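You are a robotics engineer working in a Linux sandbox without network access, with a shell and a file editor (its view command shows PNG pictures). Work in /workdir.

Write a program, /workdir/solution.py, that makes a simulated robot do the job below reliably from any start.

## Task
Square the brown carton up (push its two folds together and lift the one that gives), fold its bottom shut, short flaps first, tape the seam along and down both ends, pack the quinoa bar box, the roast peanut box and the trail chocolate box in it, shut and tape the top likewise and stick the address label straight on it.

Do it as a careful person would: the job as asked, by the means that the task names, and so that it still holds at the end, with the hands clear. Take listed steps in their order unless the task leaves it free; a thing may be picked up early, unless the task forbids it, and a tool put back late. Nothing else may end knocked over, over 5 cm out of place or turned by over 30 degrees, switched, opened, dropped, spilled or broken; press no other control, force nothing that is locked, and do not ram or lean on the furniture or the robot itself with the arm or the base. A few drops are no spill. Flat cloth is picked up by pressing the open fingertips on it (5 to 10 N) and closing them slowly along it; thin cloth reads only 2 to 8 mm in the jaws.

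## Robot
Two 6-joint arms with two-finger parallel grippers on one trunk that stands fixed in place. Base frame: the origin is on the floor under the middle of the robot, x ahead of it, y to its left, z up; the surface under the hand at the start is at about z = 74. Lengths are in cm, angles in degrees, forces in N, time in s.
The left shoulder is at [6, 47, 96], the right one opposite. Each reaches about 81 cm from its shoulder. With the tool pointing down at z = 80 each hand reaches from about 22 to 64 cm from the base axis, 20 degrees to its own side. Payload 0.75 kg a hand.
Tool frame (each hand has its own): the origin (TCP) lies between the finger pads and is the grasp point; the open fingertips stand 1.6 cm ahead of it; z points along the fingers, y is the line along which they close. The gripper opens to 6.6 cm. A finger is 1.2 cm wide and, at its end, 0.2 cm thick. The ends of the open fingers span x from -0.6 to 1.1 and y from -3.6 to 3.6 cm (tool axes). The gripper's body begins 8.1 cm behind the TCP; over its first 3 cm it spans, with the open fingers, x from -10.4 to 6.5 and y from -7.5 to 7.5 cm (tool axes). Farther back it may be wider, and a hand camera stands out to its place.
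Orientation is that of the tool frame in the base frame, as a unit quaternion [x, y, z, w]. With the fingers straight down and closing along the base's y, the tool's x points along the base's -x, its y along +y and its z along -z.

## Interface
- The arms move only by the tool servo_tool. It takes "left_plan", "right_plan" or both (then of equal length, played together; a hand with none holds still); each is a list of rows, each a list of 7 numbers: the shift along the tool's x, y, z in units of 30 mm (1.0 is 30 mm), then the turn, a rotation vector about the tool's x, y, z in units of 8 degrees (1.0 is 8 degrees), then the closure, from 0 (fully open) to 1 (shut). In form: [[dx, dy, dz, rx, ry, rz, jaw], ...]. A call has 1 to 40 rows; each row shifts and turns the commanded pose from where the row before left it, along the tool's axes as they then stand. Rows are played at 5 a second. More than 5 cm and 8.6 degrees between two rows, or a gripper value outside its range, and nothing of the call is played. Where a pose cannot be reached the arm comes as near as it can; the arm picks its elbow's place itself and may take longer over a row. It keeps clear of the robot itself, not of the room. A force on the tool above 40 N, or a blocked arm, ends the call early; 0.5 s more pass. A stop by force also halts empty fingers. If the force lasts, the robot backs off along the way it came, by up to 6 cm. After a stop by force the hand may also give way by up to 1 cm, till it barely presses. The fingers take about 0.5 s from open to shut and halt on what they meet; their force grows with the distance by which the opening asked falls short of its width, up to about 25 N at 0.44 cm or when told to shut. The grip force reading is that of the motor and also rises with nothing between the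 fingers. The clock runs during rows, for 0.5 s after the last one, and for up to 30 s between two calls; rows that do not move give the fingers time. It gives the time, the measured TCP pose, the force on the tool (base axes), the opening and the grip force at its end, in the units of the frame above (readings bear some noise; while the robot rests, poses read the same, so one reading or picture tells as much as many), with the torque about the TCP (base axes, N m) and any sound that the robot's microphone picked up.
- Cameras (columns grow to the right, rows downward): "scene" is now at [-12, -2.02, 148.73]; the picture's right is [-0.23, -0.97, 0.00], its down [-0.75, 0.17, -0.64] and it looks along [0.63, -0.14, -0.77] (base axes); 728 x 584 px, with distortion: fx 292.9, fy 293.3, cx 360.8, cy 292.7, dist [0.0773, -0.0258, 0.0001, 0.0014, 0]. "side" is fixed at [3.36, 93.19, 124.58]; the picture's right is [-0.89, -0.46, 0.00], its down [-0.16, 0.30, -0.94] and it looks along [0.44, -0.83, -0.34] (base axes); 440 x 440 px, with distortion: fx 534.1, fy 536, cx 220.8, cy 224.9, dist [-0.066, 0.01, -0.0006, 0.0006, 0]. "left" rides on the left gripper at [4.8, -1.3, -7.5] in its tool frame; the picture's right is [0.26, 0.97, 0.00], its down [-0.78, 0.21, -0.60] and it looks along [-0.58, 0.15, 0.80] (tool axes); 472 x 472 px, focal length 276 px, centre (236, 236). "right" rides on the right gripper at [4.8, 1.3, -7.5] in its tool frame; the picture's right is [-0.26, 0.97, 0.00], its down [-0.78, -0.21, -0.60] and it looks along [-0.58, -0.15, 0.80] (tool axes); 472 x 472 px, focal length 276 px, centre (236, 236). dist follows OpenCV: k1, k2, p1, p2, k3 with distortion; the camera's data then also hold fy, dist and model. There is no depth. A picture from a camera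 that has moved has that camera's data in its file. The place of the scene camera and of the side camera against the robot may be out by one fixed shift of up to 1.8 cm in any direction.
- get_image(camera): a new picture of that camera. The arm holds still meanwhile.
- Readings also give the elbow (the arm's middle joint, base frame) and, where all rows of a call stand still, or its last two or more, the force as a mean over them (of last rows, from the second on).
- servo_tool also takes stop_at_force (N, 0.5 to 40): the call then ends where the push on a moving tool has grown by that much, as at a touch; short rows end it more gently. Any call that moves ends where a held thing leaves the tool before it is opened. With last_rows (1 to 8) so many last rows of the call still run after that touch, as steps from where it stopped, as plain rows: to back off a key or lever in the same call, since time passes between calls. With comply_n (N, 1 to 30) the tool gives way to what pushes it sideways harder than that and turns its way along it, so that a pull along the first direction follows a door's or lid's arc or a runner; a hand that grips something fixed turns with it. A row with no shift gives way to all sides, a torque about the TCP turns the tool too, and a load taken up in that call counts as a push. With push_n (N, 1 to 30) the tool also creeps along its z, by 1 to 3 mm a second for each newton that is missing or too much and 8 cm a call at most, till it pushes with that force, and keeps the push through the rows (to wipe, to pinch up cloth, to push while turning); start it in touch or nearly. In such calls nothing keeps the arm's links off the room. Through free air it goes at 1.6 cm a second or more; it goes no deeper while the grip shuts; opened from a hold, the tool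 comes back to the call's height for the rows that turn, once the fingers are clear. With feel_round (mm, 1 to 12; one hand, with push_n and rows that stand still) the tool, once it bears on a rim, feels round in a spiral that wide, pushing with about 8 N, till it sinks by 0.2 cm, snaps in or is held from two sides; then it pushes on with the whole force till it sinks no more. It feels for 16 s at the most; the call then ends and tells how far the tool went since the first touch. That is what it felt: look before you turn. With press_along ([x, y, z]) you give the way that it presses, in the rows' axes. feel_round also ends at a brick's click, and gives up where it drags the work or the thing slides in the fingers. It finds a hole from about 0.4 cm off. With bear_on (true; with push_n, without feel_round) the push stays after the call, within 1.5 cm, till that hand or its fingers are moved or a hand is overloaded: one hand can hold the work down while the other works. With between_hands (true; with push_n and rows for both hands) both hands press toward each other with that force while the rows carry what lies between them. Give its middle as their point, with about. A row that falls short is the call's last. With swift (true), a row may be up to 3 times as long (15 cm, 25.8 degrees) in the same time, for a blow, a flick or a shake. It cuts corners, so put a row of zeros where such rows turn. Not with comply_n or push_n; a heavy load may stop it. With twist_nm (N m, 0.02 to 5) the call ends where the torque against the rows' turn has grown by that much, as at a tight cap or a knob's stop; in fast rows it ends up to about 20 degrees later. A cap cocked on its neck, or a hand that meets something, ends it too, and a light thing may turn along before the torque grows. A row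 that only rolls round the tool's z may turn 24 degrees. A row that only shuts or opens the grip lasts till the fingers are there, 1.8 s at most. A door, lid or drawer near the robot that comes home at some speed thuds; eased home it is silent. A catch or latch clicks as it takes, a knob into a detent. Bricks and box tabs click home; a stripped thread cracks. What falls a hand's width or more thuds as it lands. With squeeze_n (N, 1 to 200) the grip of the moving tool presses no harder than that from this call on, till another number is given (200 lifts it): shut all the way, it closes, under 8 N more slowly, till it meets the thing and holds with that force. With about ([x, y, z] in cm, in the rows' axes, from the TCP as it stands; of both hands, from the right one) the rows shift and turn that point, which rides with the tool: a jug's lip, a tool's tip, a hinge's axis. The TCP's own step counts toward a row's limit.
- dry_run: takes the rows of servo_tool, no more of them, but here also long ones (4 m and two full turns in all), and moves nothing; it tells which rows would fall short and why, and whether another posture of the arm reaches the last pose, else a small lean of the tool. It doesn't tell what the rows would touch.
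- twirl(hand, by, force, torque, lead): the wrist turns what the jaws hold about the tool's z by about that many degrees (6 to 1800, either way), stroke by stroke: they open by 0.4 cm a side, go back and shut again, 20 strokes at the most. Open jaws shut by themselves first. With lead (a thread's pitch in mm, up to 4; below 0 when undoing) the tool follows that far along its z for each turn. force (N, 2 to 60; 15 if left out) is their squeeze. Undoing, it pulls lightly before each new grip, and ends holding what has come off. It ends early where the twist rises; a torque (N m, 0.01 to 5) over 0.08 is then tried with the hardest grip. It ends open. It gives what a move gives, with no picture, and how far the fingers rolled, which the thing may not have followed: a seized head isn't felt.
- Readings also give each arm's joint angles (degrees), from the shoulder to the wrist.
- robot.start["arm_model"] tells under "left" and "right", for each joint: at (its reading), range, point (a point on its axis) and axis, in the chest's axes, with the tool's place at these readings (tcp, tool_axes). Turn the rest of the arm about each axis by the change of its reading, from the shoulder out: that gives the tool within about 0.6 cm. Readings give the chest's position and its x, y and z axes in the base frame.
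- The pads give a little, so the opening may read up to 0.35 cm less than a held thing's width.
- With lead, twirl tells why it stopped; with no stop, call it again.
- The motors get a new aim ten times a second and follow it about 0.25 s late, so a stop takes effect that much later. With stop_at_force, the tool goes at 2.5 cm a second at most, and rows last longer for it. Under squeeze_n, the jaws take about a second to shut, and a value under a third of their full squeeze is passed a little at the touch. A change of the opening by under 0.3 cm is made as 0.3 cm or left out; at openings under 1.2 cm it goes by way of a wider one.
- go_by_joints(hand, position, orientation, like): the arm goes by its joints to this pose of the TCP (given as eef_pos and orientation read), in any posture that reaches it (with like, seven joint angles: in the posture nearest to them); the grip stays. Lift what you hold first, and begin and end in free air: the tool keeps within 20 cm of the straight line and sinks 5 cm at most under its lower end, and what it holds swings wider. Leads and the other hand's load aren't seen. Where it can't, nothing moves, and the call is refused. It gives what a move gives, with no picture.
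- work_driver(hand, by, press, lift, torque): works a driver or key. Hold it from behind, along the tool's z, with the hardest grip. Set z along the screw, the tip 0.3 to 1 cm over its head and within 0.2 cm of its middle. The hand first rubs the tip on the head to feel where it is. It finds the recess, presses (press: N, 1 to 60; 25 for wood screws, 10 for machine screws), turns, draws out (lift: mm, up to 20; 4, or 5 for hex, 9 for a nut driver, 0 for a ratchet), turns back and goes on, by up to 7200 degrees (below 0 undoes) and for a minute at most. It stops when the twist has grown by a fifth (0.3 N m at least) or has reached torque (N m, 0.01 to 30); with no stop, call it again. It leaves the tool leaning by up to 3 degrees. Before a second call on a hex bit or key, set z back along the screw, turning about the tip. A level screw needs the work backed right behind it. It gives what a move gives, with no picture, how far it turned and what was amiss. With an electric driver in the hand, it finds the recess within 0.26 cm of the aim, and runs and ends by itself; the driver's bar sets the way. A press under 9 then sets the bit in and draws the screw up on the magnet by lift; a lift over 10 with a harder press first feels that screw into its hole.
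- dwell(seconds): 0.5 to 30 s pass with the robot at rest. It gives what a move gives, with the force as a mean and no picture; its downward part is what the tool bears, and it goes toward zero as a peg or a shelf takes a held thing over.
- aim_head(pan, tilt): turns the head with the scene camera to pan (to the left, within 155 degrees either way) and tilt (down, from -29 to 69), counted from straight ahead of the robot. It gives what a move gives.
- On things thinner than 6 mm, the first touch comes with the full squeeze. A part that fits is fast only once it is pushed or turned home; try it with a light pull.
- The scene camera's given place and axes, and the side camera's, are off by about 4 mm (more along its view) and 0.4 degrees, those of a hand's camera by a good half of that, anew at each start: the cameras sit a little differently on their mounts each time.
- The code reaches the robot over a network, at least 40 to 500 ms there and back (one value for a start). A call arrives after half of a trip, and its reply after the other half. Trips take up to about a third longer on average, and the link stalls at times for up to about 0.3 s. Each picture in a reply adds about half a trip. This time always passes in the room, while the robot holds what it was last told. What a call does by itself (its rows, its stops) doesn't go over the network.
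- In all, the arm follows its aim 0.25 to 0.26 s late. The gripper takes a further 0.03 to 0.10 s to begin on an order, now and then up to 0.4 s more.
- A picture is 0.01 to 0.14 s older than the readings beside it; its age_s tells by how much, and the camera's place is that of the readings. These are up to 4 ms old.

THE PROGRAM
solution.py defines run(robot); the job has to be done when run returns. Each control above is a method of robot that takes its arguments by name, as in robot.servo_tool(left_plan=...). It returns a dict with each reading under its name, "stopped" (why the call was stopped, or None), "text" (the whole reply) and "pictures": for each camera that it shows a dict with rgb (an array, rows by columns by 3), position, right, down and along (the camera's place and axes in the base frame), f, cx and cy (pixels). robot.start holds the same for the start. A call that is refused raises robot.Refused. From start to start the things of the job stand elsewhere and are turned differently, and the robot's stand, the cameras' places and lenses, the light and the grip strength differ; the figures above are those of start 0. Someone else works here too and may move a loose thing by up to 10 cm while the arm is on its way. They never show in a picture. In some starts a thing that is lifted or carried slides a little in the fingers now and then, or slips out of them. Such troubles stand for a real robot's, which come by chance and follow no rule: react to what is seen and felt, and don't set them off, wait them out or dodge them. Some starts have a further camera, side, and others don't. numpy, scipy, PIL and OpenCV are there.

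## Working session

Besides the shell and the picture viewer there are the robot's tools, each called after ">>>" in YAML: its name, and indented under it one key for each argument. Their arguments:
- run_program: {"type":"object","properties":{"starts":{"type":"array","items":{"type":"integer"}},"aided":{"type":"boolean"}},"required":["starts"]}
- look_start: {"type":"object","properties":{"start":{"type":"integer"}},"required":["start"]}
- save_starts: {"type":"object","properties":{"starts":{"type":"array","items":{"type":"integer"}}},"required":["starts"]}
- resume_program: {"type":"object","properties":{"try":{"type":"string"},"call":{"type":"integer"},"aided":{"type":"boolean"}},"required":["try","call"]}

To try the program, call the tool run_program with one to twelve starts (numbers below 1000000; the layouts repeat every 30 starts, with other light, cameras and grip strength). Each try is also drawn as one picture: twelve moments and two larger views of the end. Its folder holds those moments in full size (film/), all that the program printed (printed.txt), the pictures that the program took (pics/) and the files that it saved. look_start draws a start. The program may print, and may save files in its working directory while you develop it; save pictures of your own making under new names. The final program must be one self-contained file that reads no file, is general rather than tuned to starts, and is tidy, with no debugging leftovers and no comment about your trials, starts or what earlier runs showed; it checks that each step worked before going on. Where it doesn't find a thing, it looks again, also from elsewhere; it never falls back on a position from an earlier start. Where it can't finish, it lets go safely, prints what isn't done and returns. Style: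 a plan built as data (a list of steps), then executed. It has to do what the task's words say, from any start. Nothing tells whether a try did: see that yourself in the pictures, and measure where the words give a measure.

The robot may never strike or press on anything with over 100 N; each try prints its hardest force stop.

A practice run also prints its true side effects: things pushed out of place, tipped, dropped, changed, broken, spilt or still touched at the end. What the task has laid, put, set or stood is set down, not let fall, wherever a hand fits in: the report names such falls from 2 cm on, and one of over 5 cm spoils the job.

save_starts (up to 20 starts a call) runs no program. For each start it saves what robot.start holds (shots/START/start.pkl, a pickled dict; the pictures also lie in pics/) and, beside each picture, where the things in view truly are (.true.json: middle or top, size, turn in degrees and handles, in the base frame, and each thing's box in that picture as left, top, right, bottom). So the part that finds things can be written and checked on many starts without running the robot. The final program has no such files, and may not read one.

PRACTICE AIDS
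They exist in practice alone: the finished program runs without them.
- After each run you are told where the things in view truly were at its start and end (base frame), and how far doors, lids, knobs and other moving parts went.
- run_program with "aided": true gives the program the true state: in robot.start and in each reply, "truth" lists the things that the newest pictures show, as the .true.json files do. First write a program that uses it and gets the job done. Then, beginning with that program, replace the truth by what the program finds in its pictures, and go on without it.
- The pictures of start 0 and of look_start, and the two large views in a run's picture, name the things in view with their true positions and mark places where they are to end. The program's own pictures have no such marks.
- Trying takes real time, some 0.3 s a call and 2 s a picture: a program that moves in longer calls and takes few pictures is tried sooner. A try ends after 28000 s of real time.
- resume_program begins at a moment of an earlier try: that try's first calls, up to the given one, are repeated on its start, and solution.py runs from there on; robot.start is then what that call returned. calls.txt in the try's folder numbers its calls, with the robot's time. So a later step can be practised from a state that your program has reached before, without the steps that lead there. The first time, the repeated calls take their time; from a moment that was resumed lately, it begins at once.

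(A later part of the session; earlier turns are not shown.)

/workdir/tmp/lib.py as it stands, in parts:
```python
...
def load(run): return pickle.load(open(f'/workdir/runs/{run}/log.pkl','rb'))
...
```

```bash
cd /workdir && cut -c1-170 runs/076_start1/notes.txt | sed -n 141,400p | grep -v "^#[0-9]* carton.*90. 90. 90. 90" | awk 'NR>95 || NR%3==0' | cut -c1-150
```

```text
#411    (-10.2, 0.0, 0.0, 0.0, 14.0)  roller [-10.4   1.    0.1] true [-11.2   1.    1.2] [-1. -0.  5.] 2.17 
#415    gauge [ 0.4 -0.1 -0.1] q 10
#419    (-10.2, 0.0, 0.0, 0.0, 14.0) -0.9 roller [-10.2   0.2  -0.2] true [-11.2   0.5   1.2] [2. 0. 4.] 2.17 
#423    gauge [ 0.4 -0.4 -0.1] q 9
#427    (-10.2, 0.0, 0.0, 0.0, 14.0) 0.9 roller [-10.4   2.7  -0.7] true [-11.5   2.9   1.3] [-1. -0. -2.] 2.17 
#431    (-10.2, 0.8, 0.0, 0.0, 0.0)  roller [-10.2  -0.7   2.5] true [-11.5  -0.3   4.4] [ 3.  2. -3.] 2.17 
#435    (-10.2, 0.0, 0.0, 0.0, 14.0)  roller [-10.4   1.7  -0.7] true [-11.7   1.7   1.4] [ 0.  1. -3.] 2.17 
#439    (-10.2, 0.8, 0.0, 0.0, 0.0) -0.9 roller [-10.3  -1.5   2.6] true [-11.7  -1.2   4.8] [ 3.  2. -3.] 2.17 
#443    (-10.2, 0.0, 0.0, 0.0, 14.0) -0.9 roller [-10.3   0.9  -0.6] true [-11.9   1.1   1.7] [ 0. -1. -3.] 2.17 
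#447    (-10.2, 0.8, 0.0, 0.0, 0.0) 0.9 roller [-10.1   0.4   2.4] true [-11.6   0.6   4.8] [ 3.  1. -2.] 2.17 
#451    (-10.2, 0.0, 0.0, 0.0, 14.0) 0.9 roller [-10.3   2.5  -0.8] true [-11.9   2.6   1.6] [ 0.  0. -3.] 2.17 
#454    (-5.2, 0.8, 5.5, 0.0, 0.0)  roller [-5.  -1.   2.4] true [-6.5 -0.7  4.9] [ 1. -0. -7.] 2.17 
#459    (-8.6, 0.8, 1.6, 0.0, 0.0)  roller [-8.5  0.2  2.4] true [-9.7  0.5  4. ] [ 3.  2. -4.] 2.17 
#462    (-5.2, 0.8, 5.5, 0.0, 0.0) -0.9 roller [-5.1 -1.7  2.7] true [-6.  -1.4  4.4] [-4. -2. -6.] 2.17 rip
#467    (-8.6, 0.8, 1.6, 0.0, 0.0) -0.9 roller [-8.6 -0.5  1. ] true [-9.4 -0.5  2.4] [ 1.  1. -5.] 2.17 
#470    (-2.8, 0.0, 8.3, 0.0, 12.0) -0.9 roller [-2.5 -0.9 -0.2] true [-3.1 -0.6  1.2] [ 3.  2. -4.] 2.17 
#474    gauge [ 0.5 -0.4  0. ] q 9
#478    (-2.3, 0.0, 9.2, 0.0, 14.0) -0.9 roller [-2.4  0.2 -0.8] true [-3.4  0.2  1.2] [ 2.  3. -2.] 2.17 
#482    gauge [-0.2  0.7 -0.2] q 8
#486    (-2.3, 0.0, 9.2, 0.0, 14.0) -1.8 roller [-2.8 -0.5 -0.4] true [-2.8 -0.3  1.2] [4. 3. 2.] 2.17 rip, rip
#490    (-0.3, 0.8, 12.6, 0.0, 0.0) -1.8 roller [-0.2 -2.6  2.3] true [-0.  -1.8  3.7] [ 1.  1. -6.] 2.17 
#495    (-3.8, 0.8, 7.1, 0.0, 0.0) -1.8 roller [-3.8 -1.7  1.1] true [-3.6 -1.1  2.5] [ 3.  3. -2.] 2.17 
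#498    (2.3, 0.0, 17.1, 0.0, 12.0) -1.8 roller [ 2.1 -1.9  0.1] true [ 2.6 -1.4  1.2] [-2. -3. -0.] 2.17 rip
#501    (10.1, 0.0, 39.3, 0.0, 12.0) -1.8 roller [11.1 -1.9 -0.5] true [11.9 -1.5  0.3] [-0. -4. -4.] 2.17 rip
#505    (11.8, -1.9, 62.0, 90.0) -1.8 roller [13.3 -2.5 -0.5] true [14.3 -2.  -0.3] [ 0. -6. -3.] 2.17 
#508    (11.3, -1.9, 62.0, 90.0, 9.0) -1.8 roller [11.2 -2.9 -1.2] true [12.2 -2.3 -1.1] [-6.  2. -3.] 2.17 
#511    (11.3, -5.7, 62.0, 90.0, 0.0) -1.8 roller [11.7 -3.1 -5.7] true [13.9 -2.6 -6.8] [-1. -1. -5.] 2.35 
#514    (11.3, -1.9, 62.0, 90.0, 0.0) -1.8 roller [11.7 -2.7 -2.5] true [14.4 -4.5 -3.7] [-1.  7. -6.] 2.35 
#517    (11.3, -1.9, 62.0, 90.0, 13.0) -1.8 roller [ 9.4 -2.8 -2.2] true [12.  -4.5 -3.6] [-4.  7. -6.] 2.35 
#520    gauge [ 0.1 -0.2 -0.6] q 4
#523    (11.3, -1.9, 62.0, 90.0, 11.0) -2.7 roller [ 9.2 -3.7 -2.1] true [12.  -5.1 -3.4] [-4.  6. -3.] 2.35 
#526    (11.8, -1.9, 62.0, 90.0) -0.9 roller [11.9 -2.  -2.6] true [14.4 -3.1 -3.5] [-0.  6. -6.] 2.35 
#527    gauge [-0.   0.3  0.8] q 5
#528    (11.3, -1.9, 62.0, 90.0, 0.0) -0.9 roller [11.6 -1.8 -2.5] true [14.5 -3.6 -3.9] [-1.  7. -6.] 2.35 
#529    (11.3, -1.9, 62.0, 90.0, 9.0) -0.9 roller [ 9.1 -2.1 -2. ] true [11.8 -4.  -3.3] [-3.  7. -5.] 2.35 
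#530    (11.3, -1.9, 62.0, 90.0, 11.0) -0.9 roller [ 9.1 -2.1 -2. ] true [11.9 -4.  -3.4] [-3.  7. -4.] 2.35 
#531    (11.3, -1.9, 62.0, 90.0, 13.0) -0.9 roller [ 9.1 -2.1 -2. ] true [11.9 -4.  -3.4] [-4.  8. -4.] 2.35 
#532    (11.3, -5.7, 62.0, 90.0, 0.0) -0.9 roller [11.6 -2.3 -5.8] true [14.6 -4.1 -7.1] [-0.  1. -5.] 2.35 
#533    (11.8, -4.0, 36.0, 90.0) -1.8 roller [12.1 -3.  -3.7] true [15.3 -4.5 -3.4] [-1. -2. -4.] 2.35 
#534    (11.8, -4.0, 36.0, 90.0) -1.8 roller [11.9 -2.7 -3.8] true [15.1 -4.  -3.5] [ 0. -4. -4.] 2.35 snap
#535    (0.0, 8.0, 10.0) -1.8 roller [-0.9 -2.6  9.3] true [ 0.1 -3.2 10.9] [ 0.  0. -6.] 2.2 
#546 taped [1 1 1 1 1 1 1 1 1 1 1 1 1]
#548 taped [1 1]
#549 -- 13 turn the carton over
#556 carton [34.6 -5.7 85.3] yaw 90 wall 90 q 0.17 [] T [30.1, -13.8, 85.2] 5.0 88
#557 carton [34.6 -5.6 85.3] yaw 90 wall 90 q 0.17 [] T [30.1, -13.8, 85.2] 5.0 88
#559 carton [32.7 -6.1 85.4] yaw 78 wall 90 q 0.36 [] T [30.2, -13.8, 85.2] 5.0 88 lw=88 lb=90 bb=90 fb=90 rb=90
#568 carton [38.5  0.6 79.3] yaw 166 wall 90 q 0.41 [ 8. -0. -2.  4.] T [37.4, -7.0, 79.2] 165.0 90
#568 -- 14 spread the top flaps
#569 carton [38.6  0.5 79.3] yaw 166 wall 90 q 0.41 [ 8. -1. -4.  5.] T [37.4, -7.0, 79.2] 165.0 90
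#574   hold L lag[ 0.2  0.2 -0.1] F[ 3. -5.  1.] R lag[ 0.1 -0.3 -0. ] F[-0.  0.  3.] T [37.2, -7.1, 79.2] 166.0 90 ft=-71 bt=-17 rw=88 fb=90 rb=90 bb
#580 carton [38.6  0.6 79.3] yaw 166 wall 88 q 0.49 [-38.  -6.  -4.   6.] T [37.3, -7.3, 79.2] 166.0 90 bt=-6
#580 -- 15 pack the quinoa bar box
#581 carton [38.6  0.6 79.3] yaw 166 wall 88 q 0.50 [-38.  -6.  -4.   6.] T [37.3, -7.3, 79.2] 166.0 90 bt=-6
#594 -- 16 pack the roast peanut box
#595 carton [38.6  0.6 79.3] yaw 166 wall 88 q 0.49 [-38.  -6.  -4.   6.] T [37.3, -7.3, 79.2] 166.0 90 bt=-6
#616 -- 17 pack the trail chocolate box
#617 carton [38.6  0.6 79.3] yaw 166 wall 88 q 0.49 [-38.  -6.  -4.   6.] T [37.3, -7.3, 79.2] 166.0 90 bt=-6
#630 -- 18 raise the top flaps
#631 carton [38.6  0.6 79.3] yaw 166 wall 88 q 0.46 [-39.  -5.  -4.   6.] T [37.3, -7.3, 79.2] 166.0 90 bt=-6
#636   hold L lag[0.1 0.1 0.1] F[-0.  1.  8.] R lag[-0.1  0.  -0. ] F[-2. -4. -2.] T [37.3, -7.2, 79.3] 166.0 90 ft=8 bt=-10 rw=88 fb=90 lw=88 rb=90 b
#642 carton [38.5  0.6 79.3] yaw 166 wall 90 q 0.42 [-68.  -7.  -2.   6.] T [37.3, -7.2, 79.2] 166.0 90 bt=-6
#642 TROUBLE a flap has sprung back [('steps', 't = carry_out(job, actions)'), ('carry_out', 'action(job, *arguments)'), ('bend', 'self.check_flaps(Fa
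#649 carton [38.5  0.7 79.3] yaw 166 wall 90 q 0.42 [-69.  -6.  -4.   6.] T [37.3, -7.2, 79.2] 166.0 90 bt=-6
#654   hold L lag[0.  0.1 0.1] F[-2.  3.  1.] R lag[ 0.1  0.  -0.1] F[-5. -7.  1.] T [37.3, -7.1, 79.2] 165.0 90 ft=22 bt=-9 rw=88 fb=90 lw=88 rb=90 b
#660 carton [39.1  2.8 79.3] yaw 166 wall 90 q 0.40 [10. -6. -2.  4.] T [38.0, -5.1, 79.2] 166.0 90 bt=-6
#660 -- 19 fold the top's right short flap
#661 carton [39.1  2.8 79.3] yaw 166 wall 90 q 0.41 [10. -6. -2.  4.] T [38.0, -5.1, 79.2] 166.0 90 bt=-6
#669 carton [40.9 -8.9 79.3] yaw 92 wall 88 q 0.46 [ 1. -4.  2.  2.] T [33.7, -9.9, 79.2] 92.0 90
#670 carton [40.9 -8.9 79.3] yaw 92 wall 88 q 0.45 [ 0. -4.  2.  2.] T [33.7, -9.9, 79.2] 92.0 90
#684   hold L lag[-0.1 -0.2  0.3] F[-1.  1.  0.] R lag[-0.  0.  0.] F[-1.  1.  5.] T [33.4, -9.2, 79.3] 90.0 90 lt=108 lw=88 rw=88 lb=90 bt=-6 ft=-4 r
#688 carton [40.8 -8.6 79.3] yaw 91 wall 90 q 0.42 [ -6.  -3. -37.  68.] T [33.4, -9.2, 79.2] 90.0 90
#688 -- 20 fold the top's left short flap
#689 carton [40.8 -8.6 79.3] yaw 91 wall 90 q 0.42 [ -6.  -3. -37.  68.] T [33.4, -9.2, 79.2] 90.0 90
#690 carton [40.8 -8.6 79.3] yaw 91 wall 90 q 0.42 [ -6.  -3. -37.  69.] T [33.4, -9.2, 79.2] 90.0 90
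#704   hold L lag[-0.1 -0.2  0. ] F[-3.  1.  5.] R lag[0.1 0.  0.1] F[ 1.  0. -0.] T [33.5, -9.1, 79.2] 89.0 90 rt=107 lw=88 lt=64 rw=88 rb=90 lb=90 f
#708 carton [40.9 -8.7 79.3] yaw 91 wall 90 q 0.48 [-5. -4. 66. 70.] T [33.5, -9.1, 79.2] 89.0 90
#708 -- 21 press the top's short flaps down
#709 carton [40.9 -8.7 79.3] yaw 91 wall 90 q 0.48 [-5. -4. 66. 70.] T [33.5, -9.1, 79.2] 89.0 90
#710 carton [40.9 -8.7 79.3] yaw 91 wall 90 q 0.48 [-5. -4. 66. 70.] T [33.5, -9.1, 79.2] 89.0 90
#721   hold L lag[-0.1 -0.  -0.1] F[-3. -0.  4.] R lag[0.1 0.  0.1] F[-3.  3.  4.] T [33.5, -9.1, 79.2] 89.0 90 lt=144 rt=144 lw=88 rw=88 lb=90 rb=90 
#725 carton [40.7 -8.7 79.3] yaw 92 wall 91 q 0.48 [-4. -5. 94. 88.] T [33.5, -9.1, 79.2] 89.0 90
#725 -- 22 turn the carton for taping the top
#726 carton [40.8 -8.7 79.3] yaw 92 wall 91 q 0.48 [-4. -5. 94. 88.] T [33.5, -9.1, 79.2] 89.0 90
#734 carton [ 40.4 -12.1  79.3] yaw 136 wall 90 q 0.60 [-2. -7. 90. 89.] T [35.8, -18.1, 79.2] 135.0 90
#734 -- 23 fold the top's long flaps
#735 carton [ 40.4 -12.2  79.3] yaw 136 wall 90 q 0.59 [-2. -7. 90. 89.] T [35.8, -18.1, 79.2] 135.0 90
#758   hold L lag[-0.2  0.  -0.1] F[ 3. -3. 14.] R lag[0.2 0.1 0.1] F[-1. -1.  2.] T [35.9, -18.8, 79.2] 140.0 90 bt=90 ft=88 rt=90 lt=90 fb=90 bb=90 
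#762 carton [ 40.3 -12.2  79.3] yaw 140 wall 90 q 0.62 [53. 54. 88. 92.] T [36.1, -18.5, 79.2] 140.0 90
#762 -- 24 tape the top
#763 carton [ 40.3 -12.1  79.3] yaw 140 wall 90 q 0.62 [48. 54. 88. 92.] T [36.1, -18.5, 79.2] 140.0 90
#764 carton [ 40.3 -12.1  79.3] yaw 140 wall 90 q 0.63 [49. 54. 88. 92.] T [36.1, -18.5, 79.2] 140.0 90
#777    (-13.8, 3.0, -25.0, -90.0)  roller [-16.4  -0.5   3.6] true [-17.    2.9   4.4] [-6. -1. -5.] 2.17 
#778    gauge [-0.5  0.5  3.4] q 12
#779    (-13.3, -4.2, -25.0, -90.0)  roller [-15.9  -0.4  -3.6] true [-15.9  -0.5  -3. ] [ 0. -1. -2.] 2.17 
#780    (-11.3, -4.2, -25.0, -90.0, 0.0)  roller [-13.8  -0.4  -4.2] true [-13.8  -0.3  -3.8] [ 7.  0. -6.] 2.17 
#781    (-11.3, -4.2, -25.0, -90.0, 7.0)  roller [-13.2  -0.4  -4.4] true [-13.4  -0.4  -4. ] [ 7. -4. -4.] 2.17 rip
#782    (-11.3, -0.5, -25.0, -90.0, 0.0)  roller [-13.8  -0.5  -0.4] true [-14.1  -0.3   0.1] [ 4.  0. -6.] 2.2 rip
#783    (-11.8, 1.8, -12.5, -90.0)  roller [-14.2  -0.3   1.8] true [-14.3  -0.4   2.3] [ 7.  1. -5.] 2.17 
#785    (-10.2, 0.8, 0.0, 0.0, 0.0)  roller [-10.6  -0.1   2. ] true [-10.5  -0.2   2.3] [ 5.  2. -5.] 2.17 
#786    gauge [ 0.1 -0.2 -0.3] q 11
#788    (-10.2, 0.8, 0.0, 0.0, 0.0)  roller [-10.3   0.    1.9] true [-10.3   0.3   2.4] [ 0.  0. -6.] 2.17 
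#789    (-10.2, 0.0, 0.0, 0.0, 12.0)  roller [-10.2   0.5   0.6] true [-10.3   0.9   1. ] [-0. -1.  8.] 2.17 rip
#790    (-10.2, 0.0, 0.0, 0.0, 12.0)  roller [-10.1   0.6   0.6] true [-10.2   1.    1. ] [ 0. -1.  8.] 2.17 
#791    (-7.6, 0.0, 2.7, 0.0, 12.0)  roller [-7.9  0.2  0.5] true [-7.9  0.4  1. ] [4. 1. 2.] 2.17 rip, rip
#792    (-5.2, 0.0, 5.5, 0.0, 12.0)  roller [-5.3  0.   0.6] true [-5.2  0.5  1. ] [4. 2. 2.] 2.17 rip
#793    (-2.8, 0.0, 8.3, 0.0, 12.0)  roller [-2.8 -0.1  0.5] true [-2.7  0.2  1. ] [4. 2. 3.] 2.17 rip
#795    gauge [ 0.6 -0.5  0.2] q 9
#796    (-0.3, 0.0, 12.6, 0.0, 12.0)  roller [ 0.2  0.2 -0.1] true [0.  0.4 1. ] [ 3.  3. -1.] 2.17 rip
#797    (2.3, 0.0, 17.1, 0.0, 12.0)  roller [ 2.1  0.1 -0. ] true [1.8 0.2 1. ] [-1. -3.  0.] 2.17 rip
#798    (4.9, 0.0, 22.9, 0.0, 12.0)  roller [ 5.1 -0.2 -0. ] true [ 4.8 -0.1  1. ] [-1. -5.  1.] 2.17 rip, rip
#799    (7.5, 0.0, 31.2, 0.0, 12.0)  roller [ 7.6 -0.1 -0. ] true [7.6 0.1 1. ] [ 1. -4.  1.] 2.17 rip
#800    (10.1, 0.0, 39.3, 0.0, 12.0)  roller [ 9.9 -0.4  0.1] true [10.1 -0.4  1. ] [ 0. -4.  2.] 2.17 rip
#801    (12.5, 0.0, 50.0)  roller [13.2 -0.7  0.8] true [13.3 -0.6  1.5] [ 1. -4. -3.] 2.17 
#803    (12.2, 0.0, 56.0, 90.0)  roller [13.7 -0.7 -0.6] true [14.  -0.6 -0. ] [ 0.  4. -4.] 2.17 
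#804    (11.8, -1.9, 62.0, 90.0)  roller [13.8 -0.8 -1.8] true [14.2 -0.7 -1.3] [ 0. -5. -3.] 2.17 
#805    (11.3, -1.9, 62.0, 90.0, 0.0)  roller [11.6 -1.2 -1.6] true [11.9 -1.  -1. ] [ 1. -5. -3.] 2.2 
#806    (11.3, -1.9, 62.0, 90.0, 7.0)  roller [11.5 -1.  -1.9] true [11.9 -1.  -1.4] [-4.  2. -1.] 2.17 rip
#807    (11.3, -5.7, 62.0, 90.0, 0.0)  roller [11.4 -1.2 -6.2] true [12.1 -0.6 -6.1] [-0. -0. -5.] 2.23 rip, rip, snap, rip
#808    (11.8, -4.0, 36.0, 90.0)  roller [11.8 -1.  -4.2] true [12.6 -0.6 -3.6] [ 0. -4. -4.] 2.23 snap
#809    (0.0, 8.0, 10.0)  roller [-1.  -0.6  9.2] true [-0.9 -0.6 10.2] [-1.  0. -7.] 2.2 
#820 taped [1 1 1 1 1 1 1 1 1 1 1 1 1]
#822 taped [1 1]
#823 -- 25 stick the address label on
```

```bash
cd /workdir && ls runs | tail -32 | tr '\n' ' '; echo; for r in $(ls runs | tail -32); do f=runs/$r/notes.txt; [ -f $f ] && grep -q "(-10.2, 0.0" $f && { echo == $r; grep -E "\(-11.3, -4.2.*(7|9|11|13)\.0\)|\(-11.3, -0.5|\(-10.2, 0.0|\(-7.6, 0.0|\(-5.2, 0.0|taped \[. . ." $f | sed -e 's/roller \[[^]]*\]//' | cut -c1-120 | awk '{k=$2$3; if (k!=p || $0 ~ /rip/) print; p=k}' | head -16; }; done
```

```text
046_start3 047_start3 048_start3 049_start3 050_start3 051_start3 052_start3 053_start3 054_start3 055_start3 056_start3 057_start3 058_start0 058_start1 058_start7 059_start0 060_start0 061_start0 062_start0 063_start0 064_start0 065_start0 066_start0 067_start0 069_start0 070_start0 071_start0 072_start0 073_start3 074_start3 075_start3 076_start1 
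== 073_start3
#290    (-11.3, -4.2, -25.0, -90.0, 7.0)   true [-12.1  -0.4  -4. ] [10. -2. -3.] 2.23 rip
#292    (-11.3, -0.5, -25.0, -90.0, 0.0)   true [-12.3  -0.5   0.1] [ 1.  0. -7.] 2.19 rip
#303    (-10.2, 0.0, 0.0, 0.0, 12.0)   true [-9.9  0.   1.2] [1. 0. 8.] 2.19 rip
#307    (-7.6, 0.0, 2.7, 0.0, 12.0)   true [-7.4 -0.1  1.2] [5. 2. 5.] 2.19 rip
#309    (-5.2, 0.0, 5.5, 0.0, 12.0)   true [-4.6 -0.   1.2] [5. 1. 5.] 2.19 rip
#353 taped [1 1 1 1 1 1 1 1 1 1 1 1 1]
== 076_start1
#296    (-11.3, -4.2, -25.0, -90.0, 7.0)   true [-13.   -0.4  -3.4] [ 7. -3. -4.] 2.17 rip
#297    (-11.3, -0.5, -25.0, -90.0, 0.0)   true [-14.1  -0.4   0.5] [ 1.  0. -6.] 2.2 rip
#304    (-10.2, 0.0, 0.0, 0.0, 12.0)   true [-10.5   0.4   1.2] [1. 0. 7.] 2.17 
#330    (-7.6, 0.0, 2.7, 0.0, 12.0)   true [-8.1  0.8  1.3] [5. 2. 2.] 2.17 rip
#331    (-5.2, 0.0, 5.5, 0.0, 12.0)   true [-6.   0.8  1.3] [4. 3. 0.] 2.17 
#367 taped [1 1 1 0 0 1 1 1 1 1 1 1 1]
#394    (-11.3, -4.2, -25.0, -90.0, 7.0)   true [-12.9  -0.6  -3.2] [ 7. -2. -3.] 2.17 rip
#395    (-11.3, -0.5, -25.0, -90.0, 0.0)   true [-14.2  -0.3   0.6] [ 2. -0. -5.] 2.17 rip
#402    (-10.2, 0.0, 0.0, 0.0, 12.0)   true [-10.3   0.5   1.2] [0. 0. 7.] 2.17 
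#428    (-7.6, 0.0, 2.7, 0.0, 12.0)   true [-8.8  0.6  1.8] [ 4.  2. -3.] 2.17 
#435    (-10.2, 0.0, 0.0, 0.0, 14.0)   true [-11.7   1.7   1.4] [ 0.  1. -3.] 2.17 
#453    (-5.2, 0.0, 5.5, 0.0, 12.0)   true [-6.5  0.1  3.1] [-2. -2. -6.] 2.17 
#546 taped [1 1 1 1 1 1 1 1 1 1 1 1 1]
#781    (-11.3, -4.2, -25.0, -90.0, 7.0)   true [-13.4  -0.4  -4. ] [ 7. -4. -4.] 2.17 rip
#782    (-11.3, -0.5, -25.0, -90.0, 0.0)   true [-14.1  -0.3   0.1] [ 4.  0. -6.] 2.2 rip
#789    (-10.2, 0.0, 0.0, 0.0, 12.0)   true [-10.3   0.9   1. ] [-0. -1.  8.] 2.17 rip
```

```bash
cd /workdir && for r in $(ls runs | tail -30); do f=runs/$r/printed.txt; [ -f $f ] && grep -q "(-10.[0-9], 0" $f && { echo == $r; grep -E "\(-11.3, -[0-9].*(5|7|9|11|13)(\.0)?\)|\(-11.3, -0.5|\(-10.[0-9], 0(\.0)?,|\(-7.6, 0(\.0)?,|\(-5.2, 0(\.0)?,|taped \[. . ." $f | sed -e 's/roller \[[^]]*\]//' | cut -c1-120 | awk '{k=$2$3; if (k!=p || $0 ~ /rip/) print; p=k}' | head -12; }; done | head -120
```

```text
(no output)
```

```bash
cd /workdir && ls runs/076_start1/*.png | sed -e 's/.*\///' | tr '\n' ' '; cat tmp/tile.py; cat tmp/lag2.py
```

```text
003s.png 005l.png 006r.png 008l.png 009r.png 011l.png 012r.png 014l.png 015r.png 017l.png 018r.png 020l.png 021r.png 023l.png 024r.png 026l.png 027r.png 029s.png 030s.png 031s.png 032s.png 033s.png 034s.png 035s.png 036s.png 038l.png 047s.png 048s.png 054s.png 056l.png 065s.png 066s.png 073s.png 075l.png 084s.png 085s.png 094s.png 095s.png 100shold.png 105s.png 109shold.png 113shold.png 117s.png 118s.png 126s.png 127s.png 128s.png 142strouble.png 148s.png 156s.png 157s.png 162shold.png 168s.png 169s.png 177s.png 178s.png 192shold.png 196s.png 197s.png 198s.png 212shold.png 216s.png 217s.png 225s.png 226s.png 237shold.png 241s.png 242s.png 250s.png 251s.png 274shold.png 278s.png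 279s.png 280s.png 283s.png 284s.png 286r.png 293s.png 301s.png 309s.png 317s.png 325s.png 335s.png 342s.png 366s.png 367s.png 369r.png 371strouble.png 377s.png 378s.png 381s.png 382s.png 384r.png 391s.png 399s.png 407s.png 415s.png 423s.png 432s.png 440s.png 448s.png 457s.png 465s.png 474s.png 482s.png 488s.png 493s.png 513s.png 520s.png 527s.png 545s.png 546s.png 548r.png 550s.png 556s.png 557s.png 559l.png 568s.png 569s.png 574shold.png 580s.png 581s.png 582s.png 584l.png 593l.png 595s.png 596s.png 604s.png 606l.png 615l.png 617s.png 618s.png 620l.png 629l.png 631s.png 636shold.png 642s.png 643strouble.png 649s.png 654shold.png 660s.png 661s.png 669s.png 670s.png 684shold.png 688s.png 689s.png 690s.png 704shold.png 708s.png 709s.png 710s.png 721shold.png 725s.png 726s.png 734s.png 735s.png 758shold.png 762s.png 763s.png 764s.png 767s.png 768s.png 770r.png 778s.png 786s.png 795s.png 819s.png 820s.png 822r.png 824s.png 825s.png 831s.png 843s.png film.png import cv2,sys,numpy as np,os
# usage: tile.py out cols scale file[:rot][@x0,y0,x1,y1] ...
out,cols,sc=sys.argv[1],int(sys.argv[2]),float(sys.argv[3]); ims=[]
for a in sys.argv[4:]:
    crop=None; rot=0
    if '@' in a: a,c=a.split('@'); crop=[int(x) for x in c.split(',')]
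    if ':' in a: a,r=a.split(':'); rot=int(r)
    im=cv2.imread(a)
    if im is None: print('missing',a); continue
    if crop: im=im[crop[1]:crop[3],crop[0]:crop[2]]
    im=np.ascontiguousarray(np.rot90(im,rot//90))
    im=cv2.resize(im,None,fx=sc,fy=sc,interpolation=cv2.INTER_CUBIC if sc>1 else cv2.INTER_AREA)
    cv2.putText(im,os.path.basename(a)[:-4],(3,14),0,0.5,(0,0,0),3); cv2.putText(im,os.path.basename(a)[:-4],(3,14),0,0.5,(0,255,255),1)
    ims.append(im)
H=max(i.shape[0] for i in ims); W=max(i.shape[1] for i in ims)
rows=(len(ims)+cols-1)//cols; g=np.zeros((H*rows,W*cols,3),np.uint8)
for k,im in enumerate(ims): g[k//cols*H:k//cols*H+im.shape[0],k%cols*W:k%cols*W+im.shape[1]]=im
cv2.imwrite(out,g); print(g.shape)
# lag2.py run from to : compact, both hands
import pickle,numpy as np,sys
G={}; exec(open('src/10_geo.py').read(),G)
D=pickle.load(open(f'runs/{sys.argv[1]}/log.pkl','rb')); L=D['log']; Z={a['side']:a['zero'] for a in D['snaps']['end']['arms']}
f=lambda v,p=1:','.join('%.*f'%(p,x) for x in v)
for e in L:
    if int(sys.argv[2])<=e['n']<=int(sys.argv[3]):
        r=e['r']; o=[]
        for h in ('left','right'):
            q=np.delete(r[h+'_joint angles'],2)+Z[h]; p,A=G['forward'](h,q); g=e['goal'][h]; tip=p+1.6*A[:,2]
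            w=G['inverse'](h,*e['aim'][h])[0]+Z[h][0]-q[0]
            o+=[h[0].upper(),f(tip),'lag',f(g[0]+1.6*g[1][:,2]-tip),'F',f(r[h+'_force'],0),'w%.1f'%w,'|']
        print(e['n'],*o,(r['stopped'] or '')[:50],r.get('heard') or '')
```

```bash
cd /workdir && cat > tmp/rips.py <<'E'
import pickle,glob,numpy as np,sys
for f in sorted(glob.glob('runs/0[4-9]*/log.pkl')):
    try: L=pickle.load(open(f,'rb'))['log']
    except Exception: continue
    o=''
    for e in L:
        r=e['r']
        if 'goal' not in e or not 2.0<r.get('right_opening',0)<2.6: 
            if o and o[-1]!='\n': o+='\n'
            continue
        p=np.array(e['goal']['right'][3]); h=r.get('heard') or ''
        n=h.count('rip'); s='S' if 'snap' in h else ''
        if p[2]<-5: o+=' t%d%s'%(n,s)
        elif np.linalg.norm(p)>1 or n or s: o+=' w%d%s'%(n,s)
    if 't' in o: print(f.split('/')[1]); print(o.rstrip()[:600])
E
python3 tmp/rips.py | tail -40
```

```text
047_start3
 w0 w0 w0 w0 t3S t0 t0 t2 t2 w0 w0 w0 w0 w0S
048_start3
 w0 w0 w1 w1 w0 t0 t0 t0 t0 t0 t1 t0 t3 t3 t0 t0 t0 w1 w1 w0 w0 w0 w0 w0 w0S
050_start3
 w0 w1 t1 t2 t1 t4 t1 w0 w1 w3 w1S
051_start3
 w0 w0 w0 w1 w1 w0 w0 t1 t2 t1 t5 t1 w2 w0S
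054_start3
 w1 w2S t1 t3 t0 t3 t0 w0S
055_start3
 w1 w2S t1 t3 t0 t5 t1 w3S w0S
058_start7
 w0 w1 t1
 t0S t0 t0 w0
066_start0
 w1 t1S t2 t2 t0 t0 t0 t0S t0 w0
 w0 t0 t0 t0 t0 t0 t0 t0 t0 w0
067_start0
 w1 w1 w1 w1 t0 t0 w1 t0 t0 t0 t0 t0 t1 t0 t0 t0 t0 t0 w0 t0 t0 t0 t0 t1S
070_start0
 w1 w2 t1 t1 t1 t1 t0 t2 t1 t2 t1 t1 w1S w1 w2 w0S
071_start0
 w1 w2 t1 t1 t1 t1 t0 t2 t1 t2 t1 t1 w1 w0 w1 w0S
 w1 w1 t1 t1 t2 t1 t0 t1 t2 t1 t2 t1 w2 w2S
072_start0
 w0 w1 w0 w0 w0 w0 w1 t1S t0 t1 t1 t1 t0 t1 t2 t1 t2 t1 w1 w0 w0 w0S
 w0 w0 w0 w0 w1 t1 t0 t1 t1 t1 t0 t2 t1 t2 t1 t1 w0 w0 w0 w1 w0 w0S
073_start3
 w1 w1 t1 t0 t1 t1 t2 t0 t1 t1 t2 t1 t2 w1 w2 w0S
076_start1
 w1 w1 t0 t0 t0 t0 t0 t0 t0 t0 t1 t0 t1 t0 t1 t0 t1S t2 t1 t2 t1 w1 w2 w0S
 w1 w1 t0 t0 t0 t0 t0 t0 t0 t0 t0 t0 t0 t0 t0 t0 t0 t0 t0 t0 w1 t1 t1 t0 t0 t0 t0 t2 t0 t0 t0 t1 t1 t1 t2 t1 w0 w0 w0 w0 w0 w0 w0 w0 w0 w0 w0 w0 w0 w0S
 w1 w1 t1 t0 t2 t1 t1 t0 t1 t1 t2 t1 t1 w1 w3S w0S
```

```bash
cd /workdir && R=runs/076_start1; python3 tmp/tile.py tmp/a.png 3 2.6 $R/301s.png@300,170,500,370 $R/325s.png@300,170,500,370 $R/342s.png@300,170,500,370 $R/366s.png@300,200,500,400 $R/545s.png@300,200,500,400 $R/786s.png@300,190,500,390
```

```text
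(1040, 1560, 3)
```

View /workdir/tmp/a.png

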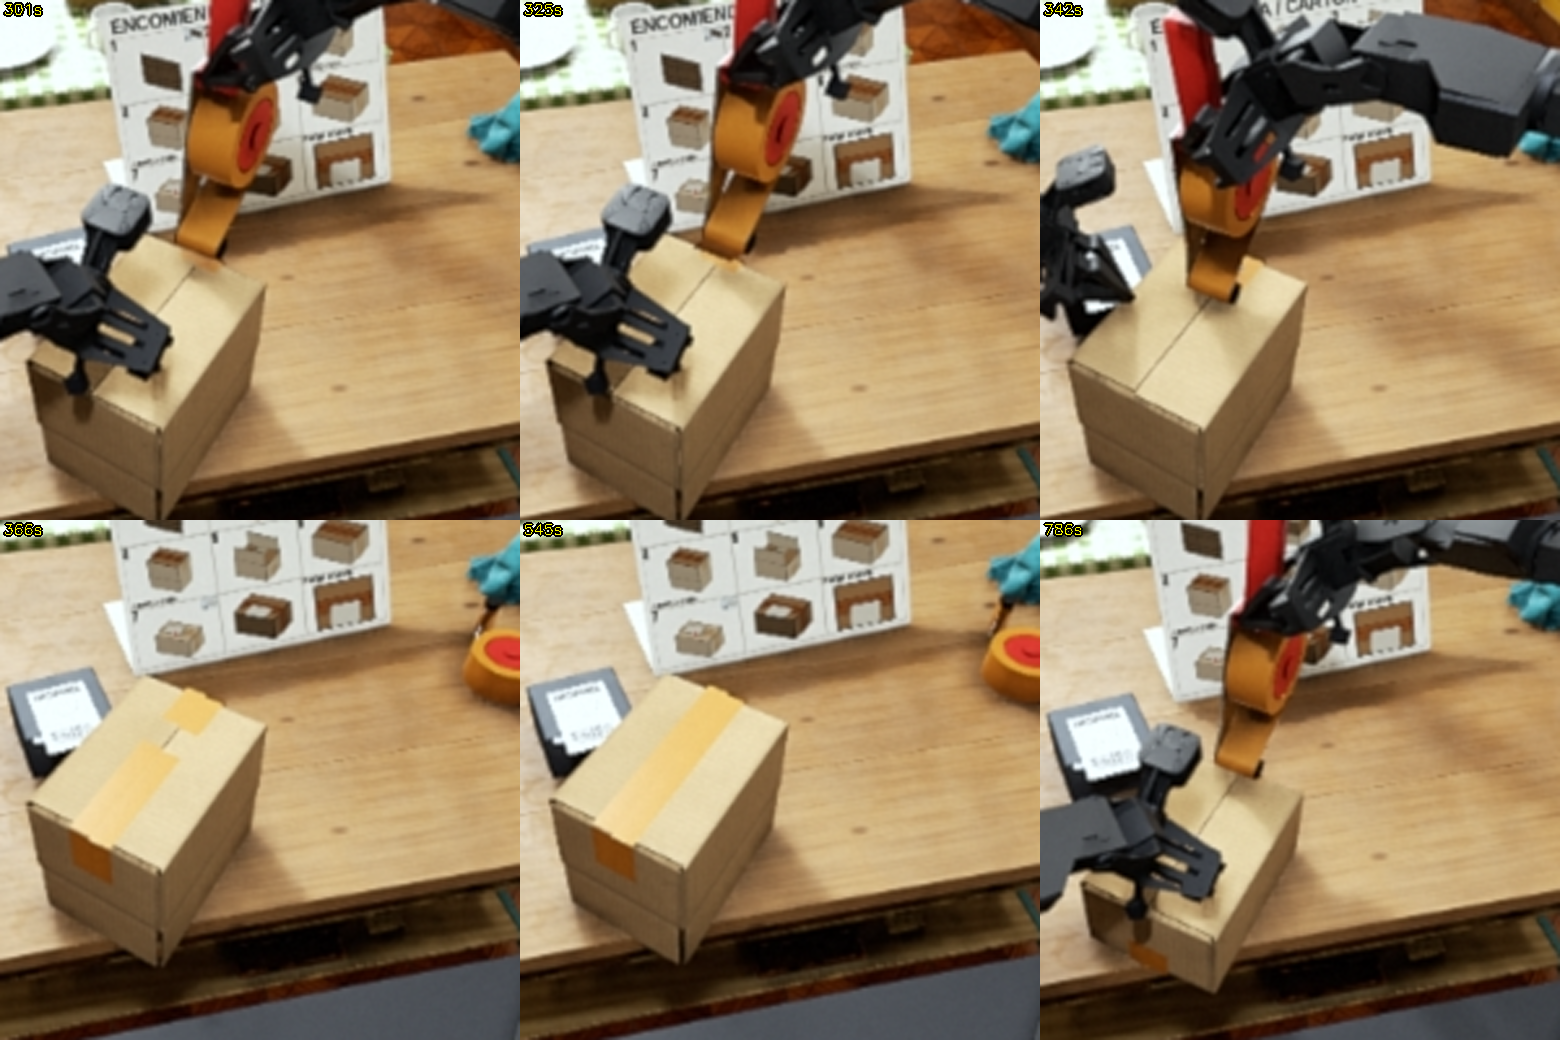

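```bash
cd /workdir && R=runs/076_start1; c=355,248,405,298; python3 tmp/tile.py tmp/a.png 4 7 $R/293s.png@$c $R/301s.png@$c $R/309s.png@$c $R/317s.png@$c $R/325s.png@$c $R/335s.png@$c $R/366s.png@$c $R/545s.png@$c
```

```text
(700, 1400, 3)
```

View /workdir/tmp/a.png

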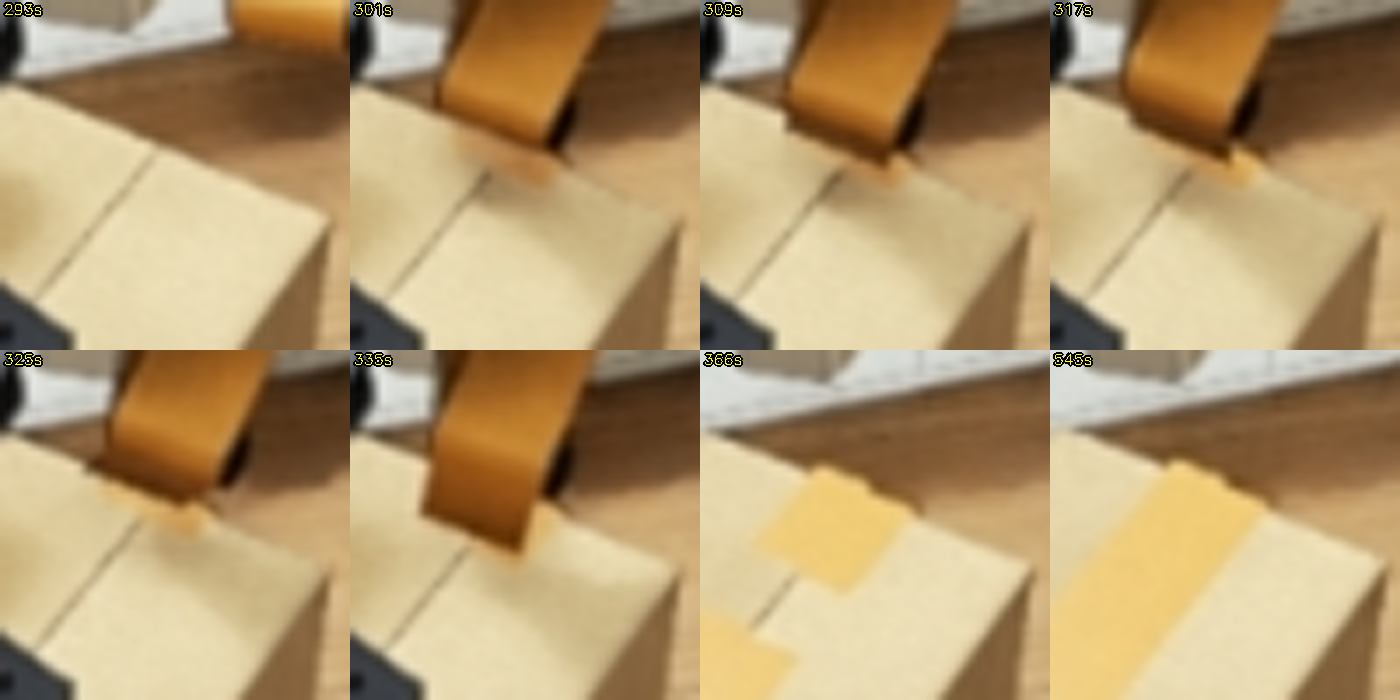

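```bash
cd /workdir && cat src/40_see.py
```

```text
# ---------------------------------------------------------------- fitting models to pictures

def sample(image, pixels):
    if not pixels.size:
        return np.zeros(pixels.shape[:-1] + image.shape[2:])
    flat = pixels.reshape(-1, pixels.shape[-2], 2).astype(np.float32)
    return cv2.remap(image, flat, None, cv2.INTER_LINEAR).reshape(pixels.shape[:-1] + image.shape[2:])


def blur(image, sigma):
    return cv2.GaussianBlur(image.astype(np.float32), (0, 0), sigma)


def ramp(value, width):
    return np.clip(value / width + 0.5, 0, 1)


def climb(score, x, steps, halvings=3):
    """The nearest summit of a score, sought one coordinate at a time."""
    best = score(x)
    for scale in 0.5 ** np.arange(halvings + 1):
        for _ in range(8):
            before = best
            for step in np.diag(steps)[np.flatnonzero(steps)] * scale:
                for trial in (x + step, x - step):
                    if (value := score(trial)) > best:
                        best, x = value, trial
                        break
            if best == before:
                break
    return best, x


def edge_field(rgb):
    """Each pixel's edge, as two harmonics of its direction; dense texture counts for little."""
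    light = np.log(blur(rgb, 0.6) + 12)
    light = np.dstack([light.mean(2), 2 * (light[..., 0] - light[..., 1]), light[..., 1] - light[..., 2]])
    slope = cv2.Scharr(light, -1, 1, 0) + 1j * cv2.Scharr(light, -1, 0, 1)
    tensor = ((slope / 32) ** 2).sum(2) + 1e-12
    strength, direction = np.sqrt(abs(tensor)), tensor / abs(tensor)
    strength = strength / (blur(strength, 1.5) + 0.02)
    return np.dstack([part(strength * direction ** k) for k in (1, 2) for part in (np.real, np.imag)])


def visible_edges(view, panels):
    """Points on the edges of parallelograms that the view can see, and the harmonics of each point's edge.

    A panel that is seen edge-on counts for less, since its edges fall together.
    """
    sides = np.roll(panels, -1, 1) - panels
    shares = (np.arange(8) + 0.5)[:, None] / 8
    points = (panels[:, :, None] + sides[:, :, None] * shares).reshape(-1, 3)
    steps = np.repeat(sides.reshape(-1, 3), len(shares), 0) / len(shares)
    to_local = np.linalg.inv(np.stack([sides[:, 0], sides[:, 1], unit(np.cross(sides[:, 0], sides[:, 1]))], 1))
    ends, eye = (points - panels[:, :1]) @ to_local, (view.origin - panels[:, :1]) @ to_local
    hits = ends + (eye - ends) * (ends[..., 2:] / (ends[..., 2:] - eye[..., 2:]))
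    hidden = ((ends[..., 2] * np.sign(eye[..., 2]) < -0.45) & (abs(hits[..., :2] - 0.5) < 0.5).all(2)).any(0)
    seen = ~hidden & view.holds(points)
    facing = abs(eye[:, 0, 2]) / np.linalg.norm(view.origin - panels[:, 0], axis=1)
    points, steps = points[seen], (steps * np.repeat(np.interp(facing, [0, 0.2], [0.3, 1]), 4 * len(shares))[:, None])[seen]
    across = (view.project(points + steps / 2) - view.project(points - steps / 2)) @ [1j, -1]
    direction = (across / abs(across)) ** 2
    return points, np.stack([part(abs(across) * direction ** k) / 2 for k in (1, 2) for part in (np.real, np.imag)], 1)


def edge_score(view, field, panels, doubt):
    points, harmonics = visible_edges(view, panels)
    return (sample(field, view.project(points)) * harmonics).sum() - doubt * 2 * np.hypot(*harmonics.T[:2]).sum()


def fit_carton(view, guesses, radius, turns):
    """The carton that best explains the view's edges, sought round some guesses; and the share of its edges seen."""
    field = edge_field(view.rgb)
    coarse, fine = 2.5 * (blur(field, 2) - blur(field, 7)), 1.4 * (blur(field, 0.8) - blur(field, 5))
    shifts = np.array([(x, y, 0) for x, y in product(np.arange(-radius, radius + 1), repeat=2) if np.hypot(x, y) <= radius])
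    leads = []
    for guess, angle in product(guesses, turns):
        guess = guess._replace(axes=turn(Z, angle) @ guess.axes).resting(guess.middle)
        points, harmonics = visible_edges(view, guess.panels())
        scores = (sample(coarse, view.project(points + shifts[:, None])) * harmonics).sum((1, 2))
        leads.append((scores.max() - 0.3 * np.hypot(*harmonics.T[:2]).sum(), guess.resting(guess.middle + shifts[scores.argmax()])))

    def refine(lead):
        def carton(x):
            return Carton(None, turn(Z, x[2]) @ lead.axes, x[3], x[4:]).resting(x)

        def score(x, scale=fine):
            surprise = abs(x[3] - lead.wall) * (not lead.lying) + np.minimum(abs(x[4:] - lead.flaps), 60).sum() / 8
            return edge_score(view, scale, carton(x).panels(), 0.2) - surprise - 1e3 * (x[3] < 1)

        loose = lead.upper & (lead.flaps < 90)
        steps = np.r_[0.4, 0.4, 2, 2, 0 * loose]
        x = climb(partial(score, scale=coarse), np.r_[lead.middle[:2], 0, lead.wall, lead.flaps], steps, 0)[1]
        for _ in range(2):
            x = climb(score, x, steps / 2, 1)[1]
            x = max((x + angle * np.r_[lead.axes[:2, 0] * pivot * sin(1), 0, 1, np.zeros(8)]
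                     for pivot in (-WIDE / 2, WIDE / 2) for angle in range(-14, 15)), key=score)
            for k in 4 + np.flatnonzero(loose):
                x = max((np.r_[x[:k], angle, x[k + 1:]] for angle in (x[k], *range(-72, 91, 3))), key=score)
        best, x = climb(score, x, np.r_[steps[:4] / 2, 2 * loose], 2)
        return best, carton(x)

    best, found = max((refine(lead) for _, lead in sorted(leads, key=lambda lead: -lead[0])[:3]), key=lambda fit: fit[0])
    return found, 0.2 / (1 - best / edge_score(view, fine, found.panels(), 0))


def colours(rgb):
    """Hue, saturation and brightness."""
    return cv2.split(cv2.cvtColor(blur(rgb, 0.5) / 255, cv2.COLOR_RGB2HSV))


def tinted(rgb, tint):
    """How surely each pixel has a tint, given as hue, spread of the hue and least saturation."""
    hue, saturation, brightness = colours(rgb)
    return ramp(tint[1] - abs(wrap(hue - tint[0])), 5) * ramp(saturation - tint[2], 0.1) * ramp(saturation * brightness - 0.11, 0.04)


def patches(view, mask, height, count=4):
    """Where the largest patches of a mask lie, if they are at a given height."""
    _, _, stats, centres = cv2.connectedComponentsWithStats(mask.astype(np.uint8))
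    largest = [k for k in 1 + np.argsort(-stats[1:, 4])[:count] if stats[k, 4] > 25]
    return [view.on_plane(centres[k], height)[0] for k in largest]


def within(view, block):
    """Mask of the pixels that look into a block."""
    mask = np.zeros(view.rgb.shape[:2], np.uint8)
    return cv2.fillConvexPoly(mask, cv2.convexHull(view.project(block.corners()).astype(np.int32)), 1) > 0


def cover(view, sums, points):
    """The integral of an image over the outline of a convex body, in square cm; sums is the image summed along its rows."""
    a = cv2.convexHull(view.project(points).astype(np.float32))[:, 0]
    b, top, height = np.roll(a, -1, 0), a[:, 1].min(), np.ptp(a[:, 1])
    rows = top + height * (np.arange(40) + 0.5) / 40
    shares = (rows[:, None] - a[:, 1]) / (b[:, 1] - a[:, 1] + 1e-9)
    columns, crossed = (a[:, 0] + shares * (b - a)[:, 0] - 0.5).clip(0, sums.shape[1] - 1), abs(shares - 0.5) <= 0.5
    left, right = np.where(crossed, columns, np.inf).min(1), np.where(crossed, columns, 0).max(1)
    pixel = (points.mean(0) - view.origin) @ view.axes[:, 2] / view.matrix[0, 0]
    return (sample(sums, np.c_[right, rows]) - sample(sums, np.c_[left, rows])).mean() * height * pixel ** 2


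def best_fit(score, guesses, step=0.8):
    """The best block that can be had by sliding and turning one of the guesses, with its score."""
    def refine(guess):
        def moved(x):
            return guess._replace(middle=guess.middle + guess.axes @ at_height(x, 0), yaw=guess.yaw + x[2])

        best, x = climb(lambda x: score(moved(x)), np.zeros(3), step * vec(1, 1, 8), 4)
        return best, moved(x)

    return max(map(refine, sorted(guesses, key=score)[-8:]), key=lambda fit: fit[0], default=(0.0, None))


def find_corner(view):
    """The table's near left corner, where its pale top ends."""
    xs, ys = np.arange(20, 62, 0.25), np.arange(-10, 50, 0.25)
    pale = sample(blur(view.rgb[..., 2], 0.8), view.project(np.stack(np.meshgrid(xs, ys, TABLE, indexing="ij"), -1)[:, :, 0]))
    front = np.median(np.gradient(pale, axis=0)[:90, :110], 1).argmax()
    return vec(xs[front], ys[100 + np.median(np.gradient(pale, axis=1)[front + 4:, 100:], 0).argmin()], TABLE)


def edge_length(view, spot):
    """Gives a function that tells how many cm of some panels' edges are seen, for things about as far away as a spot."""
    pixel, field = np.linalg.norm(spot - view.origin) / view.matrix[0, 0], edge_field(view.rgb)
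    sigma = max(0.2 / pixel, 1)
    field = blur(field, sigma) - blur(field, 6 * sigma)
    return lambda panels: pixel * edge_score(view, field, panels, 0.1 / sigma)


def fit_box(view, name, region):
    """A small box, found by its colour within a region of the picture; None if it is not there."""
    size, tint = BOXES[name]
    colour, (_, saturation, brightness) = tinted(view.rgb, tint) * region, colours(view.rgb)
    glare = ramp(0.2 - saturation, 0.08) * ramp(brightness - 0.6, 0.1) * region
    spots = patches(view, colour > 0.5, TABLE + 2)
    if not spots:
        return None
    sums, edges = np.cumsum(np.maximum(2 * colour, 1.3 * glare) - 1, 1), edge_length(view, spots[0])
    guesses = [Block(at_height(spot + ahead * unit(spot - view.origin), TABLE + size[way][2] / 2), yaw, size[way])
               for spot, ahead, way, yaw in product(spots, (0, 3), ([0, 1, 2], [0, 2, 1], [1, 2, 0]), range(0, 180, 20))]
    best, box = best_fit(lambda box: cover(view, sums, box.corners()) + 2 * edges(box.panels()) - 5 * (box.size[2] > size[2]), guesses)
    return box if best > 25 and cover(view, np.cumsum(colour, 1), box.corners()) > 4 else None


def fit_label(view, region):
    """The white label on its dark feeder, or None."""
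    _, saturation, brightness = colours(view.rgb)
    white, dark = ramp(0.2 - saturation, 0.06) * ramp(brightness - 0.65, 0.1), ramp(0.55 - brightness, 0.1)
    spots = patches(view, (blur(white, 2) > 0.5) & region, TABLE + FEEDER[2], 6)
    if not spots:
        return None
    whites, darks, edges = np.cumsum(white - 0.5, 1), np.cumsum(dark, 1), edge_length(view, spots[0])

    def score(label):
        corners = label.corners()
        border = cover(view, darks, feeder_of(label).corners()) - cover(view, darks, corners)
        return cover(view, whites, corners) + border / 8 + 2 * edges(corners[None, 4:])

    best, label = best_fit(score, [Block(spot - back * heading(yaw), yaw, LABEL) for spot, back, yaw in product(spots, (0, 2), range(-60, 61, 10))])
    return label if best > 42 else None


def fit_gun(view, region):
    """The tape gun lying on the table with its red hub up, or None."""
    red = tinted(view.rgb, RED) * region
    sums = np.cumsum(red - 0.5, 1)
    guesses = [Block(at_height(spot - turn(Z, yaw) @ HUB.mean(0), TABLE + GUN[2] / 2), yaw, GUN)
               for spot in patches(view, red > 0.5, TABLE + GUN[2]) for yaw in range(-180, 180, 8)]
    best, gun = best_fit(lambda gun: sum(cover(view, sums, gun.middle + part @ gun.axes.T) for part in (HUB, HANDLE)), guesses, 0.4)
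    return gun if best > 24 else None


def fit_held_gun(view, middle, axes):
    """Where the gun truly is in the hand, near where it is thought to be: its middle, its axes and how well it was seen."""
    _, saturation, brightness = colours(view.rgb)
    known = np.maximum(ramp(brightness - 0.55, 0.1), ramp(saturation - 0.4, 0.1) * ramp(brightness - 0.15, 0.05)).astype(np.float32)
    red = tinted(view.rgb, RED)

    def contrast(image, sigma):
        return np.cumsum(known * (image - blur(image * known, sigma) / (blur(known, sigma) + 1e-3)), 1)

    def placed(x):
        turned = axes @ turn(np.r_[0, x[3:]])
        return middle + axes @ (GUN_GRIP + x[:3]) - turned @ GUN_GRIP, turned

    def score(x):
        place, turned = placed(x)
        return sum(cover(view, sums, place + part @ turned.T) for part, sums in parts) - ((x / vec(1.5, 0.6, 0.6, 12, 4)) ** 2).sum()

    x = np.zeros(5)
    for sigma, step in ((9, 1.0), (3, 0.25)):
        vivid, reds = contrast(2 * saturation.clip(0.3), sigma), contrast(red, sigma)
        parts = (ROLL, vivid), (BAND, 2 * vivid), (HUB, reds)
        x = max((x + vec(0, 0, 0, pivot * step, 0) for pivot in range(-9, 19, 3)), key=score)
        best, x = climb(score, x, step * vec(0.6, 0.6, 0.6, 2, 2), 3)
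    return *placed(x), best


def taped(view, spots, across):
    """Whether tape lies at each of some spots on the seam's line: it differs in colour from the card on both sides."""
    saturation = colours(view.rgb)[1]
    card_left, left, right, card_right = sample(saturation, view.project(spots + vec(-4, -1.3, 1.3, 4)[:, None, None] * across))
    return abs(left + right - card_left - card_right) > 0.18


def printed_on(view, patch):
    """Whether a flat patch shows black print."""
    grid = np.array([(x, y, 0) for x, y in product(np.linspace(-0.35, 0.35, 24), repeat=2)])
    red = sample(blur(view.rgb[..., 0], 0.5), view.project(patch.middle + grid * patch.size @ patch.axes.T))
    return np.percentile(red, 8) < 0.87 * np.percentile(red, 85)
```

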